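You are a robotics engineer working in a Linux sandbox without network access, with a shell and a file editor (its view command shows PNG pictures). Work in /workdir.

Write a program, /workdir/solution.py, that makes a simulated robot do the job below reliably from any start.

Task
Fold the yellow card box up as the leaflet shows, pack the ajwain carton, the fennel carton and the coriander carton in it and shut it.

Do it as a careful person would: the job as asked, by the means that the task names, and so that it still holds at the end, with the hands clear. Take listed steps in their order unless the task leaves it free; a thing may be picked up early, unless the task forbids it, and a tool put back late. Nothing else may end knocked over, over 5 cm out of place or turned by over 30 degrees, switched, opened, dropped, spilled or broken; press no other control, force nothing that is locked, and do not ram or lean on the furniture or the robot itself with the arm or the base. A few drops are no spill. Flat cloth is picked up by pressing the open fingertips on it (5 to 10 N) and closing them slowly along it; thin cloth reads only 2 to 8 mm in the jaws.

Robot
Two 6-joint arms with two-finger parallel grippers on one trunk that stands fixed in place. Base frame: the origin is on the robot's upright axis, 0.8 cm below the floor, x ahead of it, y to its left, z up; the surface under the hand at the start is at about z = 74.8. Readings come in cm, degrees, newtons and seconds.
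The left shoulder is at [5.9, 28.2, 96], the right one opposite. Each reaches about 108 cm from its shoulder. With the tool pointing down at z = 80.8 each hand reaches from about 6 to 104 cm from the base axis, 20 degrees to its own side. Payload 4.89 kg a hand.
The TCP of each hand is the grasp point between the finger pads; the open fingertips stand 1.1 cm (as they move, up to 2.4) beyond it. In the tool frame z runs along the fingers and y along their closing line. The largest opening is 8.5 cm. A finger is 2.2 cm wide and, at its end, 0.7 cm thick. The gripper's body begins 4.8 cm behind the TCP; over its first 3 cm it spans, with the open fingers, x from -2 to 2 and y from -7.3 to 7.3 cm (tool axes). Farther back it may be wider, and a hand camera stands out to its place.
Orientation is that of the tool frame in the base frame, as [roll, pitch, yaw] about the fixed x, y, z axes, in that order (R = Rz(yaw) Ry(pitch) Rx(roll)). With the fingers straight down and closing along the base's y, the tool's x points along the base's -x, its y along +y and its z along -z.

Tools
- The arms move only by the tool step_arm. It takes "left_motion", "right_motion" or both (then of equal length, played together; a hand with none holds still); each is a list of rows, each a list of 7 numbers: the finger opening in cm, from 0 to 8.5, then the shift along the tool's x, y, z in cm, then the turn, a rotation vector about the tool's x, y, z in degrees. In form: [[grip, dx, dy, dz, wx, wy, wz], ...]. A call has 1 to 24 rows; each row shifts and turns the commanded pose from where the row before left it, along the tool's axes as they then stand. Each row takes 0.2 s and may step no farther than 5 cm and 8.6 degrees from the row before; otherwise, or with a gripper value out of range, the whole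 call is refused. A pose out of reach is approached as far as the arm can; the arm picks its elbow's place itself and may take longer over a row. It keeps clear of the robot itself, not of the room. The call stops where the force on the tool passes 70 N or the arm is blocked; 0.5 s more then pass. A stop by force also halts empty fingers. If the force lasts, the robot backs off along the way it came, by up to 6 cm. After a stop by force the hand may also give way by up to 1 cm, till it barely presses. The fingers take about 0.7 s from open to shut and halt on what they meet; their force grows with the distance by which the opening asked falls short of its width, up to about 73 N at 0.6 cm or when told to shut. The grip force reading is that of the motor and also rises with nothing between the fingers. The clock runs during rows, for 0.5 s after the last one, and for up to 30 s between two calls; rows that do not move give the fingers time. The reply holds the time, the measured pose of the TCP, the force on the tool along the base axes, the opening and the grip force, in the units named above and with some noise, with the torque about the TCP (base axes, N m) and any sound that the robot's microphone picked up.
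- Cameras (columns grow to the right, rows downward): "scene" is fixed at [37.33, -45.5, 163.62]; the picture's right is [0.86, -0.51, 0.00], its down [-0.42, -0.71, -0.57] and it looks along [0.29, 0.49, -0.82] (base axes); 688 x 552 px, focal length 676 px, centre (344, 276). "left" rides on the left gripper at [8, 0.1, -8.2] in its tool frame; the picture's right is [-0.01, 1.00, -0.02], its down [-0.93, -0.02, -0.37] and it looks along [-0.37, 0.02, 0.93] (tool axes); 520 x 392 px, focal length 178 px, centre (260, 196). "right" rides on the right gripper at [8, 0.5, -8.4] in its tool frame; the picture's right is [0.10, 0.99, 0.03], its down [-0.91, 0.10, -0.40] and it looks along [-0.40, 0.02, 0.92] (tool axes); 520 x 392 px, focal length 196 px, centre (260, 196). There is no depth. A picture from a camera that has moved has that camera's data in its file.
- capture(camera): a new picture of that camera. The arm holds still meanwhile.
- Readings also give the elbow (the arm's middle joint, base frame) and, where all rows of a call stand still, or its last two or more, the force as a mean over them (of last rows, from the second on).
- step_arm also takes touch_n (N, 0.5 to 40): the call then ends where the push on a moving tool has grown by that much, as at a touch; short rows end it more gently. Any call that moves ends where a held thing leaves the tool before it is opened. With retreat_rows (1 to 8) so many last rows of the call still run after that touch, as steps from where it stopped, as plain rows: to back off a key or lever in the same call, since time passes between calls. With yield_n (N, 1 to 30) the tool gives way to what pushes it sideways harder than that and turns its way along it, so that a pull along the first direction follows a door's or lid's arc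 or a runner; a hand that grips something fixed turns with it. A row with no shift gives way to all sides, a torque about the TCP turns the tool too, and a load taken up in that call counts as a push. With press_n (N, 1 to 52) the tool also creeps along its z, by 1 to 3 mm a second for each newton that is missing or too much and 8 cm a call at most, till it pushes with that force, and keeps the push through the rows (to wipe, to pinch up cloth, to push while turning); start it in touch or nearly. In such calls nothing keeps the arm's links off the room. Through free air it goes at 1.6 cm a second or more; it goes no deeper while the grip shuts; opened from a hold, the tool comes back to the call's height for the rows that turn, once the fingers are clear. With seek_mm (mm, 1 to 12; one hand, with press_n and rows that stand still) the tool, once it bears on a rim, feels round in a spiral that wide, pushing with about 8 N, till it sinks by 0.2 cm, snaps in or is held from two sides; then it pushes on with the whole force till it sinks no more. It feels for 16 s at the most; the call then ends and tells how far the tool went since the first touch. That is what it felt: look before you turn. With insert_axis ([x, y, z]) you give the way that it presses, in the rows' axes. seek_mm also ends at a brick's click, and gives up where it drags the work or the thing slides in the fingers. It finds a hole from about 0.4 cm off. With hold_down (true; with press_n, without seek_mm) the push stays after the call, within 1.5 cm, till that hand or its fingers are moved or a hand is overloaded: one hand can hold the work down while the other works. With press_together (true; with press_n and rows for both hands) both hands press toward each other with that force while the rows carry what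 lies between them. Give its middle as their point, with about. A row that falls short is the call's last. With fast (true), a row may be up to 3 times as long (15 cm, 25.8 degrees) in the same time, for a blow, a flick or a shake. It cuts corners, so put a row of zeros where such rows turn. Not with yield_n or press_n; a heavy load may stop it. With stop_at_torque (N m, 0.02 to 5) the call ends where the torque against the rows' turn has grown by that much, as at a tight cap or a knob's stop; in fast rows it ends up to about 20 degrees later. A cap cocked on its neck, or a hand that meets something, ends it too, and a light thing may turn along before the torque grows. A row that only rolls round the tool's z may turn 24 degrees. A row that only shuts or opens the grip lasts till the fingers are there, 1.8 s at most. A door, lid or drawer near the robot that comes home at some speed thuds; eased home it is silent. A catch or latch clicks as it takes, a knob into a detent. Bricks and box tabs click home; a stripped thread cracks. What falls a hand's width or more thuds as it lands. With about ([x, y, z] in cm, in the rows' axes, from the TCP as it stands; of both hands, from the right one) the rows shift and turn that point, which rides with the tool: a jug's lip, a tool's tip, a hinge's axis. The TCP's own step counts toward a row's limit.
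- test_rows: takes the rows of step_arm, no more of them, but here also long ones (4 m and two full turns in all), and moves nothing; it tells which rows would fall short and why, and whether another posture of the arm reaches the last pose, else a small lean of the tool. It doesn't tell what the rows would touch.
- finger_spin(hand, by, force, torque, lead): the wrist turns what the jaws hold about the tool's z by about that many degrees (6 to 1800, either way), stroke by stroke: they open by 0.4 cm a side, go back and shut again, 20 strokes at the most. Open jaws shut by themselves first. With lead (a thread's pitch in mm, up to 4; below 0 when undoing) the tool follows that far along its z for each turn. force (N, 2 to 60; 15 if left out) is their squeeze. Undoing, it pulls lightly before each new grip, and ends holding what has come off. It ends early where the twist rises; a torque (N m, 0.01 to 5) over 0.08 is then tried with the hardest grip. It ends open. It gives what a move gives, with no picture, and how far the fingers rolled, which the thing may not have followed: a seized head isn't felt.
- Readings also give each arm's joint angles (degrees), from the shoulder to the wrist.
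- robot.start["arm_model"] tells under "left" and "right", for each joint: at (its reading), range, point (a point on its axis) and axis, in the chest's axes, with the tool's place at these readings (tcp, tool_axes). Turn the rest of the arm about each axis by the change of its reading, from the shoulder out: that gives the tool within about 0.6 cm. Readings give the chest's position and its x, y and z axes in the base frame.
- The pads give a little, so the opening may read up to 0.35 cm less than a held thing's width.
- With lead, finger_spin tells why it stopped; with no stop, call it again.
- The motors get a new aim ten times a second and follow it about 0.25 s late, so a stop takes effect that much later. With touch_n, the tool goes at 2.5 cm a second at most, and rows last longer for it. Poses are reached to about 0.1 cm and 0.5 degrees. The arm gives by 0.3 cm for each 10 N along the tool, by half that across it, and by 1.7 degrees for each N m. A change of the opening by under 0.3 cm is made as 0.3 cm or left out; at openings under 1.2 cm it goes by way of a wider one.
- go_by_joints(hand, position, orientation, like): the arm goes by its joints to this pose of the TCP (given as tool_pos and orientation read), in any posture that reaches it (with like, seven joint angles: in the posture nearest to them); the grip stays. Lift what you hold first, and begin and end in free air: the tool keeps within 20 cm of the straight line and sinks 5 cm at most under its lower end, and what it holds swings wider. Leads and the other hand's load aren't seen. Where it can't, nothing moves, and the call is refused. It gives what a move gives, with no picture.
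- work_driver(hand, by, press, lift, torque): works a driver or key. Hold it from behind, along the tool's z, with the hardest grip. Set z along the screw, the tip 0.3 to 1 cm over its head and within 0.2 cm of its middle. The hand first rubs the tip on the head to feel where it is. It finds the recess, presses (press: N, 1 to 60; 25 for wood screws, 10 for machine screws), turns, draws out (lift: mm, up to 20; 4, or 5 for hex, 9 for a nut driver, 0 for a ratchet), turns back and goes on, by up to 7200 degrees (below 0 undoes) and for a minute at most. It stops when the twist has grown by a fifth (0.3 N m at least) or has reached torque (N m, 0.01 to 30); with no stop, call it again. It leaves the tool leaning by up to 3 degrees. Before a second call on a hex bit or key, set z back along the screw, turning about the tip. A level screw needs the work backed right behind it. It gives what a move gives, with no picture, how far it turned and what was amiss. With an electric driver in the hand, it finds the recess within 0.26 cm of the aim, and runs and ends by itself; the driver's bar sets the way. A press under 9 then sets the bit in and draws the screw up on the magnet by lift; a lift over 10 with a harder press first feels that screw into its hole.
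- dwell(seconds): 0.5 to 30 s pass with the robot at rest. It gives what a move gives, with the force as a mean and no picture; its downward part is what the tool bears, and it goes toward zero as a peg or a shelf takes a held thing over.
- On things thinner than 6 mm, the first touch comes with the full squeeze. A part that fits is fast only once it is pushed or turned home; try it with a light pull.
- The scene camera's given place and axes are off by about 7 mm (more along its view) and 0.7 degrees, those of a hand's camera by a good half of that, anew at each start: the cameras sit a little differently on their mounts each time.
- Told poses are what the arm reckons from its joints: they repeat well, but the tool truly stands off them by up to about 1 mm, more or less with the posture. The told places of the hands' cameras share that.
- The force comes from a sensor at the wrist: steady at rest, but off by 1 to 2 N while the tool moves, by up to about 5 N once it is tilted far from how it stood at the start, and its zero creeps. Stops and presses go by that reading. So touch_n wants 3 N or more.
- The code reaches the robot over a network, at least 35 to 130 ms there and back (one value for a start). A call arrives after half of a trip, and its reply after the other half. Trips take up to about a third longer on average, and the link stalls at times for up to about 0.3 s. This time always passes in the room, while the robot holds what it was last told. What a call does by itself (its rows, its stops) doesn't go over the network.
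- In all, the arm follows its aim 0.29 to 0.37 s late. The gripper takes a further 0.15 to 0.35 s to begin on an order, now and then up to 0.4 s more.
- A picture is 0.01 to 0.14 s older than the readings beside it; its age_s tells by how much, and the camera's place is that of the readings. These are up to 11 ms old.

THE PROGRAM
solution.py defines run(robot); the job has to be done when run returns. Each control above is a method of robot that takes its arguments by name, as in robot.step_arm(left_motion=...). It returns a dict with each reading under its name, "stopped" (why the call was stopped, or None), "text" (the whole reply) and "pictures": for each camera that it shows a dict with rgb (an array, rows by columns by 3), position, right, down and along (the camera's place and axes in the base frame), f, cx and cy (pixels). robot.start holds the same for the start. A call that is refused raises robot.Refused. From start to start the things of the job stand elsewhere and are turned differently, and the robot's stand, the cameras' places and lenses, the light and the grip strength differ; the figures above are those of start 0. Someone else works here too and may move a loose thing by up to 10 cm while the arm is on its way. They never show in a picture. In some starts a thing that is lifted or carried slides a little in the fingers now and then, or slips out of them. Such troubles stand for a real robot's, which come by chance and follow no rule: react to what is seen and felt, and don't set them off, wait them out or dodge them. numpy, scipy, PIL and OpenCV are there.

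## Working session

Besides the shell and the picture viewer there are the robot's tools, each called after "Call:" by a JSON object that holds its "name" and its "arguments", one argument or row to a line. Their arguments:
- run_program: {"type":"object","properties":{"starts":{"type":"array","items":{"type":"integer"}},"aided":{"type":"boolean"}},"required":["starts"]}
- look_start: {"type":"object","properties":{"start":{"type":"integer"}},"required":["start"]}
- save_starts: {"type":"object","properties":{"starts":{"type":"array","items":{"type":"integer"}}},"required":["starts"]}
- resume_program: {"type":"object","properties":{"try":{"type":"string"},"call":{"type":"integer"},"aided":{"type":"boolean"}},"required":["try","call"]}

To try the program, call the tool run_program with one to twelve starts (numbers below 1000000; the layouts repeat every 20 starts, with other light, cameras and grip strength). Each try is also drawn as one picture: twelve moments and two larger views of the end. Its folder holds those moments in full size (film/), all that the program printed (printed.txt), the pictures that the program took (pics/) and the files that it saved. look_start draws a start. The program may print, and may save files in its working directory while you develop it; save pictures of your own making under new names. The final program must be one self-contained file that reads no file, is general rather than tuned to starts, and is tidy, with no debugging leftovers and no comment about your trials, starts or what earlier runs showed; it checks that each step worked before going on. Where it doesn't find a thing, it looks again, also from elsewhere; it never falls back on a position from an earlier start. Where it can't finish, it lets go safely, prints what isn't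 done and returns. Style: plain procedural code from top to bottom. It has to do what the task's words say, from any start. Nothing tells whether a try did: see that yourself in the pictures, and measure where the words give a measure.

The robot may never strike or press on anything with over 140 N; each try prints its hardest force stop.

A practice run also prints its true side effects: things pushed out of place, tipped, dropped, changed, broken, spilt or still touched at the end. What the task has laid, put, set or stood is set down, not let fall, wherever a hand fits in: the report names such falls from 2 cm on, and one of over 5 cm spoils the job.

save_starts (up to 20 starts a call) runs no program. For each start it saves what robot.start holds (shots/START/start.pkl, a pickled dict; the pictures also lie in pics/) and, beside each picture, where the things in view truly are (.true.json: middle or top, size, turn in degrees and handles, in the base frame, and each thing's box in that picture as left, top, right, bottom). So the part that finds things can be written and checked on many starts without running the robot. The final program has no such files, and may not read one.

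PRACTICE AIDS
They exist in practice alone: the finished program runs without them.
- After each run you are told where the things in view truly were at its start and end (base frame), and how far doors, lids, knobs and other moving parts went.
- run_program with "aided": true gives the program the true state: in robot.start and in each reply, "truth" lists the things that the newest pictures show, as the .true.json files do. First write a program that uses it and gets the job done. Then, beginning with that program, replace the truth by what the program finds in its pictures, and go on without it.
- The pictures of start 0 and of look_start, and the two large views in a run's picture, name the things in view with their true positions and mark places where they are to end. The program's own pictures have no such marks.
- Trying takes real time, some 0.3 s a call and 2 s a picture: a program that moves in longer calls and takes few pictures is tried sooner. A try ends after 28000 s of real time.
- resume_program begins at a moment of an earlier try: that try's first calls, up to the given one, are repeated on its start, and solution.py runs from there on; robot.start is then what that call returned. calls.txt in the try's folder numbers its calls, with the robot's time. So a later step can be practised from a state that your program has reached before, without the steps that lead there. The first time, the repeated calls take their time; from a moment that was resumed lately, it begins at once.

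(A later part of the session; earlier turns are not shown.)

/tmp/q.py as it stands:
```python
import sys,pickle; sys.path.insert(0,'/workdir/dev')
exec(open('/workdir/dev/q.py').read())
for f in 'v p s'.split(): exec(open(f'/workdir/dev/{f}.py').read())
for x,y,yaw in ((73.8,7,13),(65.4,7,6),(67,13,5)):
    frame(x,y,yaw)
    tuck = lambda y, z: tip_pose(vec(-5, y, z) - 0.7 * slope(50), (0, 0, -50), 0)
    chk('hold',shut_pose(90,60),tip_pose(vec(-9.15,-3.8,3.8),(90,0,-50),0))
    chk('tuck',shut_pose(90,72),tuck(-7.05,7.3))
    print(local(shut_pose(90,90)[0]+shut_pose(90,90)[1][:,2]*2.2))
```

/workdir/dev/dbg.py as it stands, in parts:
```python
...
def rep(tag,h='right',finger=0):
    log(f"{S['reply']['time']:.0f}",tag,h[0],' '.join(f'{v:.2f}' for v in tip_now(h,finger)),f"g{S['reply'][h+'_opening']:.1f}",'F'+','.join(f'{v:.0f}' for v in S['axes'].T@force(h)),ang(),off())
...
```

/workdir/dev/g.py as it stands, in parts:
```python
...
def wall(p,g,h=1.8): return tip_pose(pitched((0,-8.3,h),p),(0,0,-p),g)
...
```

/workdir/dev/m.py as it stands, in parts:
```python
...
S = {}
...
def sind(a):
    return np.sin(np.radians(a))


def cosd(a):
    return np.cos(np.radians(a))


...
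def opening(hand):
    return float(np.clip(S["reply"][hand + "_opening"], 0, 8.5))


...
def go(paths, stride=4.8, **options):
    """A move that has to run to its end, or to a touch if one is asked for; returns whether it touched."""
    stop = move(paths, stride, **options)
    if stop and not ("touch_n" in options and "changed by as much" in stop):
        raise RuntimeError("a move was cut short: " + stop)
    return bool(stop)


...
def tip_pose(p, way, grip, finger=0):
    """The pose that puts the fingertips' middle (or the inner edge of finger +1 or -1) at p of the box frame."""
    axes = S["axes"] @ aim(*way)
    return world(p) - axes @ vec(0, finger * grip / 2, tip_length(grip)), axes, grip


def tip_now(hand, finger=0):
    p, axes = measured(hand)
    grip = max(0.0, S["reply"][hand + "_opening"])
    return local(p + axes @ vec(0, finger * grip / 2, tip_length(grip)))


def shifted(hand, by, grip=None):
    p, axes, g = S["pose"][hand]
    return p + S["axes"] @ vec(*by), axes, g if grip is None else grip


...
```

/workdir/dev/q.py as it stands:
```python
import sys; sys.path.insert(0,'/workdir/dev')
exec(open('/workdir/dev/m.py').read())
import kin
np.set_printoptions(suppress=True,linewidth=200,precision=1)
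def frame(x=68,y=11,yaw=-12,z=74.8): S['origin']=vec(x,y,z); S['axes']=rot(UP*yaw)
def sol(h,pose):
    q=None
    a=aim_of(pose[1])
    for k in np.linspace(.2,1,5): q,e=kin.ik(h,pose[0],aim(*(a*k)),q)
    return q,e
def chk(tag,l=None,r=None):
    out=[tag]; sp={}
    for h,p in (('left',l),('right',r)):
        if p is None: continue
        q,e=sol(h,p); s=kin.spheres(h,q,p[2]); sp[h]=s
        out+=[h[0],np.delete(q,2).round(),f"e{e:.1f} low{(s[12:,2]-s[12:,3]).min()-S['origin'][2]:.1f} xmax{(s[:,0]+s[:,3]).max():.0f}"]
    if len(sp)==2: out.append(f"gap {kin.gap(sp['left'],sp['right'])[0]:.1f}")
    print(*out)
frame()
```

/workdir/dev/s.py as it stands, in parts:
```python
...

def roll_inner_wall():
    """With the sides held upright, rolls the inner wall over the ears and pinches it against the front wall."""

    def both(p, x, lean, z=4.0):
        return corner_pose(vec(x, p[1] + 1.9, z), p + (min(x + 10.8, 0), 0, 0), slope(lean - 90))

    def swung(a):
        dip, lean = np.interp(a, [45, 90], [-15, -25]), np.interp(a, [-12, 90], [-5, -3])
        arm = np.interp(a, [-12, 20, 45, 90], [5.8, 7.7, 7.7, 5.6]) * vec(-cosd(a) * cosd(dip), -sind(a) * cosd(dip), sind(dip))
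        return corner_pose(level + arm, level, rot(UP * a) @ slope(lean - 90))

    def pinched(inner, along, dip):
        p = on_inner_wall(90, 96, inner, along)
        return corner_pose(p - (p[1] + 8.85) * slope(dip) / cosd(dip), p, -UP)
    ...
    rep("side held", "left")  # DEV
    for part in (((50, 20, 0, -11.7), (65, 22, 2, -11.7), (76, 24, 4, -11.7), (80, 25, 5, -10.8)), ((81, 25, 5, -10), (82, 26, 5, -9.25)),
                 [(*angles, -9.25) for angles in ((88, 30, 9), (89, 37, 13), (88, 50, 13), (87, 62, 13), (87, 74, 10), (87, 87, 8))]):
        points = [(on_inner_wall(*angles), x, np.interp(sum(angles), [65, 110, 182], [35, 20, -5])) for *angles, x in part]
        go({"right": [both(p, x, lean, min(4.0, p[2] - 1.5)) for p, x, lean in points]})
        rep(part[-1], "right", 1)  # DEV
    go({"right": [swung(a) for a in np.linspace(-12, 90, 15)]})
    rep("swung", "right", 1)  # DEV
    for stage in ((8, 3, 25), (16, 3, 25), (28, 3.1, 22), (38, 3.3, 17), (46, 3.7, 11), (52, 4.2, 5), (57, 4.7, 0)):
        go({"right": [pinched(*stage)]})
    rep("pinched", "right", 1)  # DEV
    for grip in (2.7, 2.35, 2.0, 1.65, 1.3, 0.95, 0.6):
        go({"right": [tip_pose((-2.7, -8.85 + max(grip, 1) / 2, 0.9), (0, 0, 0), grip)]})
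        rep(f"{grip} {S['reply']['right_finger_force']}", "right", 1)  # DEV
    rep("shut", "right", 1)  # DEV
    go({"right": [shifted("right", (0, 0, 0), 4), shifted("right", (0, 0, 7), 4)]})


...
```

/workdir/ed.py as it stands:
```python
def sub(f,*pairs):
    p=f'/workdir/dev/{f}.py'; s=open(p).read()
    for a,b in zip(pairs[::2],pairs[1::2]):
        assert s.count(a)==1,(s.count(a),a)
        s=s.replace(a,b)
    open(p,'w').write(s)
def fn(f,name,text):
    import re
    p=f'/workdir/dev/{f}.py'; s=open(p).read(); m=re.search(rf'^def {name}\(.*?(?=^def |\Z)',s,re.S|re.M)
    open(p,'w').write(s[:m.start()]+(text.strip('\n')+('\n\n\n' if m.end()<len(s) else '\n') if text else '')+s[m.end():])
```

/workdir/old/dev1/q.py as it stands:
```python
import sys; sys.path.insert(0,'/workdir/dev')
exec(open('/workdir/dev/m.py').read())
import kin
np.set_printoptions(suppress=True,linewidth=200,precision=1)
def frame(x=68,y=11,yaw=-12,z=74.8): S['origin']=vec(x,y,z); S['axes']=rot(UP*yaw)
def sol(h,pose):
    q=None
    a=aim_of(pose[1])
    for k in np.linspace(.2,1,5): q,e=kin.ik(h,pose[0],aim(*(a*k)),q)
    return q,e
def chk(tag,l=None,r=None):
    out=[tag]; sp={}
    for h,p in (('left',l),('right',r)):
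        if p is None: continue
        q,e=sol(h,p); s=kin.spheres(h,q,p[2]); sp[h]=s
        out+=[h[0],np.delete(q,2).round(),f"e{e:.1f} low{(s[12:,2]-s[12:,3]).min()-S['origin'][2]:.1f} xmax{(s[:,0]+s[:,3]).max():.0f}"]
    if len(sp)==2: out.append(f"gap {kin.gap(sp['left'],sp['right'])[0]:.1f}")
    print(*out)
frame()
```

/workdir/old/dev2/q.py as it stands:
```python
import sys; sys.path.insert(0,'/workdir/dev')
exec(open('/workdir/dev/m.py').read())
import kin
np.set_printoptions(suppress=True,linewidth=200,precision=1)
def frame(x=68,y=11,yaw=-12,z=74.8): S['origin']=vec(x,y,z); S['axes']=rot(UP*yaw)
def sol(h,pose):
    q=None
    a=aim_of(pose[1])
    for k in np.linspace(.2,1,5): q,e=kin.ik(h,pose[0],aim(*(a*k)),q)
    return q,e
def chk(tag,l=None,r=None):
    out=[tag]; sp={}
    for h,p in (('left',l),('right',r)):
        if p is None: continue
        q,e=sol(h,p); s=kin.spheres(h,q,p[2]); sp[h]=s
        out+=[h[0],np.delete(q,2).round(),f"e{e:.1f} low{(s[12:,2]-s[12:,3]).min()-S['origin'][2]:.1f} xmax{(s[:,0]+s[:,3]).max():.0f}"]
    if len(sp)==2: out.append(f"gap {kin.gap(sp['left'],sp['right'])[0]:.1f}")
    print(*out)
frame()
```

```bash
cd /workdir; ./sm 55; for s in 7 9 13 14; do echo "--- $s"; sed -n '/== 5/,/== 6/p' runs/055_start$s/log.txt | grep -v "held thing\|look\|table\|scan\|swung\| off \|^fw" | cut -c1-130; done;  grep -h -A1 "scan .* side" runs/055_*/log.txt | grep -v "^--" | paste - - | awk '{print $2,$4,$5,$NF}' | grep -v "/7[0-9]" | tr '\n' ';'
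```

```text
start7: FAIL RuntimeError('the tabs of the inner wall do not click home') ['fold_front:1121'];
start9: FAIL RuntimeError('the tabs of the inner wall do not click home') ['fold_front:1121'];
start13: == done t=323.1;
start14: == done t=359.2;
--- 7
== 5 fold the front t=208.6
215 edge r -0.04 -18.67 0.05 g7.7 F-2,-10,1  | 0.1 0.0 0.1
218 lifted r -0.05 -14.36 7.29 g7.5 F-1,-1,-1 wt=3 | 0.1 0.1 -0.1
224 tipped r -0.12 -2.15 7.55 g5.5 F-1,-1,-0  | 0.1 0.1 0.0
252 edge r 0.07 -18.68 0.06 g7.7 F1,-11,0  | 0.1 0.0 0.1
255 lifted r 0.05 -14.57 7.44 g7.6 F0,-5,2 fw=33 wt=23 iw=14 | 0.1 0.0 0.1
261 tipped r 0.02 -2.04 7.76 g5.5 F-1,-2,6 fw=98 wt=35 iw=14 fs=69 ffe=117 ns=69 nfe=117 | 0.1 0.0 0.1
278 side held l 8.97 2.49 2.25 g0.4 F-4,3,10 fw=41 wt=16 iw=2 fs=86 ffe=81 nfe=69 | -0.4 0.2 -0.0
280 (80, 25, 5, -10.8) r -3.97 -9.55 8.15 g8.5 F-2,-1,-1 fw=82 fs=89 ffe=89 nfe=86 | -0.2 0.2 -0.4
281 (82, 26, 5, -9.25) r -3.98 -9.16 8.20 g7.3 F-2,-2,0 fw=84 wt=18 ns=91 nfe=89 | -0.2 0.2 -0.4
285 (87, 87, 8, -9.25) r -4.08 -6.18 5.33 g6.1 F-2,-1,5 fw=90 wt=76 iw=11 | 0.2 0.5 -1.8
299 pinched r -2.64 -5.46 0.85 g3.3 F0,2,3 wt=98 iw=56 | 0.1 0.5 -1.5
300 2.7 1.6 r -2.62 -5.88 0.85 g2.8 F1,3,1  | 0.1 0.2 -0.7
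302 2.35 4.1 r -2.60 -6.17 0.82 g2.6 F2,4,-0 iw=60 | 0.1 0.1 -0.1
304 2.0 12.2 r -2.60 -6.35 0.84 g2.5 F1,4,-0 iw=63 | 0.1 0.0 0.1
305 1.65 23.6 r -2.57 -6.51 0.87 g2.4 F3,6,0 wt=94 iw=66 | 0.1 -0.1 0.3
306 1.3 23.3 r -2.55 -6.63 0.83 g2.4 F2,8,1  | 0.1 -0.1 0.4
307 0.95 22.7 r -2.55 -6.71 0.87 g2.4 F4,9,-0 iw=69 | 0.1 -0.2 0.6
308 0.6 22.0 r -2.56 -6.77 0.87 g2.3 F3,7,-0 wt=91 iw=71 | 0.1 -0.2 0.6
308 shut r -2.56 -6.77 0.87 g2.3 F3,7,-0  | 0.1 -0.2 0.6
312 pressed r 0.02 -7.82 5.12 g0.0 F-7,-0,28 fw=50 wt=66 iw=56 | 0.1 -0.2 0.6
314 pressed r -3.87 -7.81 5.06 g0.0 F-3,3,27 fw=34 wt=72 ffe=86 nfe=87 | 0.1 -0.2 0.6
317 pressed r 3.03 -7.99 3.80 g0.0 F-0,-0,0 wt=56 iw=38 ns=78 nfe=70 | 0.1 -0.2 0.6
  clicks 0
FAIL RuntimeError('the tabs of the inner wall do not click home') ['fold_front:1121']
320 end l 9.17 4.49 9.83 g4.0 F1,0,0 fw=36 fs=77 ffe=70 | 0.1 -0.2 0.6
320 end r 3.05 -7.97 8.81 g0.0 F-1,-0,-0  | 0.1 -0.2 0.6
--- 9
== 5 fold the front t=310.1
317 edge r -0.03 -18.70 0.04 g7.7 F-2,-11,1  | -0.0 0.1 -0.0
320 lifted r -0.00 -14.62 7.42 g7.7 F-2,-4,2 fw=29 wt=28 iw=14 | -0.0 0.1 -0.0
326 tipped r 0.02 -2.19 7.86 g5.7 F-0,-2,5 fw=96 wt=38 iw=14 fs=73 ffe=111 ns=73 nfe=111 | 0.0 0.1 -0.1
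343 side held l 9.32 2.56 2.25 g0.3 F-1,-0,8 fw=44 wt=16 iw=1 fs=90 ffe=87 nfe=70 | 0.1 0.0 -0.0
345 (80, 25, 5, -10.8) r -3.89 -9.55 8.20 g8.5 F-1,-3,1 fw=82 wt=19 ffe=89 nfe=87 | 0.2 0.0 -0.1
346 (82, 26, 5, -9.25) r -3.91 -9.20 8.18 g7.2 F-3,-4,2 ns=86 nfe=89 | 0.1 0.0 -0.2
349 (87, 87, 8, -9.25) r -4.11 -6.19 5.63 g6.0 F-1,-0,5 fw=90 wt=71 iw=11 ns=88 | 0.2 0.3 -1.0
364 pinched r -2.70 -5.17 1.57 g3.7 F-2,3,12 wt=98 iw=58 | 0.2 0.2 -0.9
366 2.7 17.6 r -2.65 -5.41 1.64 g3.5 F1,5,10  | 0.2 0.1 -0.5
368 2.35 21.9 r -2.63 -5.68 1.79 g3.2 F0,5,13  | 0.2 0.1 -0.5
369 2.0 19.6 r -2.64 -5.81 1.84 g3.1 F-1,7,14  | 0.2 0.1 -0.5
371 1.65 10.1 r -2.61 -6.74 2.16 g2.0 F-5,2,22 iw=60 | 0.2 0.1 -0.5
373 1.3 20.6 r -2.61 -6.82 2.16 g2.0 F-5,6,21  | 0.2 0.1 -0.4
375 0.95 27.6 r -2.61 -6.84 2.16 g1.9 F-3,8,21 iw=63 | 0.2 0.1 -0.4
376 0.6 27.7 r -2.62 -6.85 2.16 g1.9 F-3,7,21 wt=96 | 0.2 0.1 -0.4
376 shut r -2.62 -6.85 2.16 g1.9 F-3,7,21  | 0.2 0.1 -0.4
380 pressed r -0.07 -7.98 5.06 g0.2 F-9,-2,24 fw=39 wt=79 iw=45 ns=91 nfe=87 | 0.2 -0.0 0.1
384 pressed r -4.07 -7.99 3.90 g0.0 F-0,-0,1 fw=22 wt=58 iw=35 ffe=81 ns=78 nfe=70 | -0.1 0.1 -0.8
387 pressed r 2.95 -7.98 3.91 g0.0 F-0,-0,0 fw=24 | -0.1 0.1 -0.8
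  clicks 0
FAIL RuntimeError('the tabs of the inner wall do not click home') ['fold_front:1121']
390 end l 9.14 4.59 9.92 g4.0 F-1,-0,-0 fw=35 fs=77 ffe=70 | -0.1 0.1 -0.8
390 end r 2.99 -7.97 8.95 g0.0 F-1,-0,0  | -0.1 0.1 -0.8
--- 13
== 5 fold the front t=251.2
258 edge r -0.03 -18.66 0.08 g7.6 F1,-14,3  | 0.0 0.0 -0.3
261 lifted r -0.02 -14.46 7.40 g7.6 F-2,-5,1 fw=30 wt=29 iw=14 | 0.1 0.1 -0.2
267 tipped r 0.01 -2.08 7.73 g5.6 F-1,-2,6 fw=96 wt=40 iw=14 fs=72 ffe=113 ns=72 nfe=113 | 0.1 0.1 -0.1
285 side held l 9.19 2.56 2.28 g0.3 F0,1,7 fw=43 wt=17 iw=1 fs=90 ffe=87 nfe=70 | 0.1 0.1 0.0
286 (80, 25, 5, -10.8) r -3.84 -9.47 8.17 g8.5 F-1,-2,0 fw=82 wt=20 ffe=89 ns=70 nfe=86 | 0.1 0.1 0.1
288 (82, 26, 5, -9.25) r -3.90 -9.15 8.09 g7.3 F-1,-3,-0 ns=88 nfe=89 | 0.1 0.2 -0.4
290 (87, 87, 8, -9.25) r -4.23 -6.23 5.60 g6.0 F-3,-0,4 fw=90 wt=73 iw=9 | 0.1 0.4 -0.9
304 pinched r -2.69 -5.57 1.28 g3.3 F1,1,5 wt=98 iw=54 ns=90 | 0.1 0.2 -0.1
306 2.7 2.5 r -2.73 -6.11 1.09 g2.7 F0,0,4 iw=57 | 0.0 -0.0 0.4
307 2.35 9.0 r -2.72 -6.48 1.06 g2.4 F-0,-1,3 iw=62 | 0.1 -0.0 0.4
309 2.0 14.0 r -2.73 -6.64 1.07 g2.2 F-2,-0,5 wt=90 iw=71 | 0.0 -0.0 0.2
311 1.65 19.6 r -2.71 -6.98 1.08 g2.0 F3,4,0 wt=82 iw=83 | 0.1 -0.1 0.4
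313 1.3 27.1 r -2.67 -7.29 1.08 g1.6 F-0,2,3 wt=76 iw=94 | 0.1 -0.1 0.4
314 0.95 9.5 r -2.72 -7.87 1.06 g0.9 F0,-1,3 wt=72 iw=108 | 0.1 -0.0 0.2
316 0.6 24.8 r -2.72 -7.89 1.05 g0.9 F0,-0,2  | 0.1 -0.0 0.1
316 shut r -2.72 -7.89 1.05 g0.9 F0,-0,2  | 0.1 -0.0 0.1
TEXT ['heard: click, click']
320 pressed r 0.00 -7.85 5.07 g0.0 F-4,-2,22 wt=89 iw=90 | 0.0 -0.0 0.4
  clicks 2
== done t=323.1
--- 14
== 5 fold the front t=256.1
262 edge r -0.01 -18.63 0.13 g7.6 F1,-14,4  | -0.0 0.0 -0.2
265 lifted r -0.04 -14.28 7.34 g7.5 F1,-2,-0 wt=4 | 0.0 0.2 -0.2
271 tipped r -0.02 -2.10 7.52 g5.5 F0,-1,1  | 0.0 0.2 -0.2
298 edge r 0.00 -18.62 0.12 g7.6 F1,-14,3  | 0.1 0.1 -0.1
301 lifted r -0.08 -14.30 7.33 g7.5 F2,-3,-2 fw=40 wt=16 iw=8 | 0.1 0.2 -0.2
306 tipped r -0.03 -2.06 7.74 g5.5 F3,-2,6 fw=96 wt=39 iw=13 fs=72 ffe=113 ns=72 nfe=113 | 0.1 0.2 -0.2
322 side held l 9.13 2.45 2.27 g0.3 F-2,1,9 fw=45 wt=16 iw=1 fs=90 ffe=87 nfe=70 | -0.0 -0.1 -0.1
324 (80, 25, 5, -10.8) r -3.95 -9.54 8.12 g8.5 F-0,-2,-1 fw=84 wt=19 ffe=89 nfe=87 | -0.0 -0.1 -0.1
326 (82, 26, 5, -9.25) r -3.97 -9.20 8.16 g7.3 F-1,-2,-1 ns=87 | 0.0 -0.1 -0.1
328 (87, 87, 8, -9.25) r -4.32 -6.24 5.53 g5.8 F-2,-0,4 fw=90 wt=75 iw=12 nfe=90 | 0.1 0.2 -0.6
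341 pinched r -2.72 -5.64 1.14 g3.2 F1,0,4 wt=98 iw=51 ns=90 | 0.1 -0.0 -0.1
343 2.7 2.8 r -2.73 -6.25 1.04 g2.6 F-0,-1,3 iw=60 | 0.1 -0.0 -0.1
344 2.35 9.7 r -2.72 -6.46 1.04 g2.4 F1,0,2 wt=94 iw=65 | 0.1 -0.0 -0.1
346 2.0 11.0 r -2.77 -6.95 1.06 g1.9 F1,-1,3 wt=82 iw=84 | 0.1 -0.0 -0.1
348 1.65 10.8 r -2.75 -7.11 1.07 g1.8 F-0,2,3 wt=77 iw=91 | 0.1 -0.1 0.1
349 1.3 7.6 r -2.75 -7.65 1.08 g1.2 F0,0,3 wt=70 iw=106 | 0.1 -0.1 0.1
351 0.95 11.1 r -2.74 -7.95 1.06 g0.9 F1,-0,2 wt=72 | 0.0 -0.1 0.1
353 0.6 30.9 r -2.74 -7.96 1.05 g0.9 F2,1,2  | 0.0 -0.1 0.1
353 shut r -2.74 -7.96 1.05 g0.9 F2,1,2  | 0.0 -0.1 0.1
TEXT ['heard: click, click']
356 pressed r -0.04 -7.91 5.11 g0.0 F-3,-2,22 wt=91 iw=88 | 0.0 -0.1 0.1
  clicks 2
== done t=359.2
near 22:86 21:86 ns22/22;far 25:87 25:81 fs26/26;near 21:82 17:86 ns20/21;far 25:81 24:82 fs25/26;near 23:90 23:91 ns23/25;far 25:89 24:92 fs25/26;near 24:99 23:96 ns24/26;far 25:86 24:86 fs26/26;
```

```bash
cd /workdir && python3 - <<'E'
from ed import *
sub('s',"(46, 3.7, 11), (52, 4.2, 5), (57, 4.7, 0)):","(46, 3.5, 11), (52, 3.8, 5), (57, 4, 0)):",
'''    for grip in (2.7, 2.35, 2.0, 1.65, 1.3, 0.95, 0.6):
        go({"right": [tip_pose((-2.7, -8.85 + max(grip, 1) / 2, 0.9), (0, 0, 0), grip)]})
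        rep(f"{grip} {S['reply']['right_finger_force']}", "right", 1)  # DEV
    rep("shut", "right", 1)  # DEV
    go({"right": [shifted("right", (0, 0, 0), 4), shifted("right", (0, 0, 7), 4)]})
''','''

def pinch_walls(x, z):
    """Pinches the inner wall against the front wall. The hand rocks so that its inner finger keeps rubbing upward,
    which lifts the tabs over the floor."""
    for phase in range(-90, 1700, 90):
        grip = max(opening("right") - 0.6, 0.5)
        y = -8.85 + max(grip + 0.3, 1) / 2
        go({"right": [tip_pose((x, y, z), (9 * cosd(a), 10 * sind(a) - 6, 0), grip) for a in (phase - 45, phase)]})
        rep(f"{phase} {S['reply']['right_finger_force']}", "right", 1)  # DEV
        if phase % 180 and opening("right") < 1.1:
            go({"right": [shifted("right", (0, 0, 0), 4), tip_pose((x, y, 9), (0, 0, 0), 4)]})
            return
    raise RuntimeError("the inner wall sticks on the floor")
''',
'''    roll_inner_wall()
''','''    roll_inner_wall()
    z = tip_now("right")[2]
    go({"right": [tip_pose((-2.7, -8.85 + S["pose"]["right"][2] / 2, z + 0.3), (3, -16, 0), S["pose"]["right"][2])]})
    rep("tilted", "right", 1)  # DEV
    pinch_walls(-2.7, z + 0.3)
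''',"range(-90, 1700, 90)","range(0, 1700, 90)")
E
cat > dev/t9.py <<'E'
exec(open('/workdir/dev/q.py').read())
for yaw in (-14,0,14):
  frame(yaw=yaw)
  for w in ((0,0,0),(0,4,0),(-6,1,0),(6,1,0)):
    chk(f'{yaw} {w}',tip_pose((9.15,2.5,2.2),(-90,0,32),0),tip_pose((-2.7,-7.7,2),w,2))
E
python3 dev/t9.py | awk '{print $1,$2,$3,$4,$NF}'; ./mk 5 055_start9 5
```

```text
-14 (0, 0, 0) 8.5
-14 (0, 4, 0) 8.1
-14 (-6, 1, 0) 8.1
-14 (6, 1, 0) 8.7
0 (0, 0, 0) 8.5
0 (0, 4, 0) 8.1
0 (-6, 1, 0) 8.1
0 (6, 1, 0) 8.7
14 (0, 0, 0) 8.5
14 (0, 4, 0) 8.1
14 (-6, 1, 0) 8.1
14 (6, 1, 0) 8.7
['186 310.1 s dwell']
```

Call:
{"name": "resume_program", "arguments": {
  "try": "055_start9",
  "call": 186,
  "aided": true
}}

```text
start 9: the program ran to its end; ended at 387 s after 40 calls; force stops 0; side effects: none; picture: runs/056_start9/film.png
truly, at the start (base frame, cm): yellow card box middle [74.2, 10.8, 73.7], turned -10.0 degrees; ajwain carton middle [58.4, -15.4, 74.6], turned -170.0 degrees; yellow card box inside top [74.2, 11.0, 73.9], turned -10.0 degrees; fennel carton middle [83.8, -26.9, 74.6], turned -15.0 degrees; coriander carton middle [66.8, -30.4, 74.6], turned 61.0 degrees; yellow card box left back ear middle [64.8, 23.7, 73.7], turned to 0.0 degrees (shut 90.0, open 0.0); yellow card box left side middle [62.8, 12.8, 73.7], turned to 0.0 degrees (shut 90.0, open 0.0); yellow card box left lid wing middle [67.6, 34.3, 73.7], turned to 0.0 degrees (shut 90.0, open 0.0); yellow card box left front ear middle [60.9, 1.8, 73.7], turned to -0.0 degrees (shut 90.0, open 0.0); yellow card box back wall middle [76.1, 21.7, 73.7], turned to -0.0 degrees (shut 90.0, open 0.0); yellow card box inner wall middle [71.3, -5.4, 73.7], turned to 0.0 degrees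 (shut 90.0, open 0.0); yellow card box wall top middle [71.8, -2.8, 73.7], turned to -0.0 degrees (shut 90.0, open 0.0); yellow card box lid middle [78.0, 32.1, 73.7], turned to 0.0 degrees (shut 90.0, open 0.0); yellow card box front wall middle [72.3, -0.1, 73.7], turned to -0.0 degrees (shut 90.0, open 0.0); yellow card box right front ear middle [83.6, -2.3, 73.7], turned to -0.0 degrees (shut 90.0, open 0.0)
truly, at the end (base frame, cm): yellow card box middle [69.9, 5.4, 73.7], turned 5.0 degrees; ajwain carton middle [75.9, -34.9, 74.6], turned -176.0 degrees; yellow card box inside top [69.9, 5.6, 73.9], turned 5.0 degrees; fennel carton middle [83.8, -26.9, 74.6], turned -15.0 degrees; coriander carton middle [66.8, -30.4, 74.6], turned 61.0 degrees; yellow card box wall top middle [70.6, -2.9, 78.5], turned to 90.5 degrees (shut 90.0, open 0.0); yellow card box inner wall middle [70.6, -2.5, 76.2], turned to 88.7 degrees (shut 90.0, open 0.0); yellow card box front wall middle [70.6, -3.2, 76.1], turned to 89.4 degrees (shut 90.0, open 0.0); yellow card box right back ear middle [75.8, 15.2, 76.1], turned to 69.3 degrees (shut 90.0, open 0.0); yellow card box left front ear middle [64.3, -3.4, 76.2], turned to 89.6 degrees (shut 90.0, open 0.0); yellow card box right side middle [79.0, 6.2, 76.1], turned to 90.0 degrees (shut 90.0, open 0.0); yellow card box right front ear middle [76.8, -2.4, 76.1], turned to 89.6 degrees (shut 90.0, open 0.0); yellow card box left side middle [60.8, 4.7, 76.1], turned to 89.3 degrees (shut 90.0, open 0.0); yellow card box back wall middle [69.0, 16.5, 73.7], turned to 0.0 degrees (shut 90.0, open 0.0); yellow card box left back ear middle [62.6, 14.1, 76.1], turned to 69.8 degrees (shut 90.0, open 0.0); yellow card box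 right lid wing middle [78.7, 28.2, 73.7], turned to 0.1 degrees (shut 90.0, open 0.0)
truly, parts that move: yellow card box left back ear turns from 90 (shut) to 0 (open) degrees: 0 at the start, -4.1 to 137.2 on the way, 69.8 at the end; yellow card box left side turns from 90 (shut) to 0 (open) degrees: 0 at the start, 0 to 136.5 on the way, 89.3 at the end; yellow card box left lid wing turns from 90 (shut) to 0 (open) degrees: 0 at the start, 0 to 0 on the way, 0 at the end; yellow card box left front ear turns from 90 (shut) to 0 (open) degrees: -0 at the start, -4.2 to 136.8 on the way, 89.6 at the end; yellow card box back wall turns from 90 (shut) to 0 (open) degrees: -0 at the start, -0 to -0 on the way, 0 at the end; yellow card box inner wall turns from 90 (shut) to 0 (open) degrees: 0 at the start, 0 to 110.9 on the way, 88.7 at the end; yellow card box wall top turns from 90 (shut) to 0 (open) degrees: -0 at the start, -0 to 98.7 on the way, 90.5 at the end; yellow card box lid turns from 90 (shut) to 0 (open) degrees: 0 at the start, 0 to 0 on the way, -0 at the end
```

```bash
cd /workdir && ./lg | sed -n '1p;/lifted/p;/pinched/,$p'
```

```text
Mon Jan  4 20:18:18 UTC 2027
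319 lifted r -0.02 -14.43 7.34 g7.6 F-1,-4,2 fw=30 wt=30 iw=14 | 0.0 0.1 -0.1
364 pinched r -2.72 -5.77 1.87 g3.0 F-2,-1,10 wt=98 iw=52 ns=90 | 0.1 0.1 -0.5
365 tilted r -2.75 -5.86 2.18 g2.9 F3,1,1 iw=50 | 0.1 0.1 -0.6
367 0 7.4 r -2.96 -6.41 2.31 g2.5 F-1,-4,2 iw=57 | 0.1 0.1 -0.2
369 90 4.3 r -2.73 -6.69 2.48 g2.1 F-1,-1,5  | 0.1 0.1 -0.2
371 180 14.8 r -2.53 -6.86 2.51 g2.1 F1,-2,5 wt=94 iw=66 | 0.1 0.1 -0.6
372 270 12.5 r -2.53 -6.90 2.60 g1.9 F5,-1,6  | 0.1 0.1 -0.5
374 360 13.2 r -2.67 -7.23 2.63 g1.8 F1,-4,7 wt=75 iw=94 | 0.1 0.0 0.1
376 450 4.8 r -2.64 -7.55 2.63 g1.3 F-0,-5,8 wt=72 iw=100 | 0.1 0.0 0.1
377 540 16.7 r -2.57 -7.69 2.54 g1.2 F4,-1,6 wt=69 iw=111 | 0.0 0.1 -0.2
379 630 7.5 r -2.58 -7.83 2.41 g1.0 F4,-1,3 wt=72 iw=108 | 0.0 0.1 -0.2
TEXT ['heard: click, click']
383 pressed r -0.04 -7.84 5.00 g0.0 F-6,-0,22 wt=90 iw=89 | 0.0 0.1 -0.2
  clicks 2
== done t=386.6
fw=89 wt=90 iw=89 fs=90 ffe=90 fbe=69 ns=89 nfe=90 nbe=70
```

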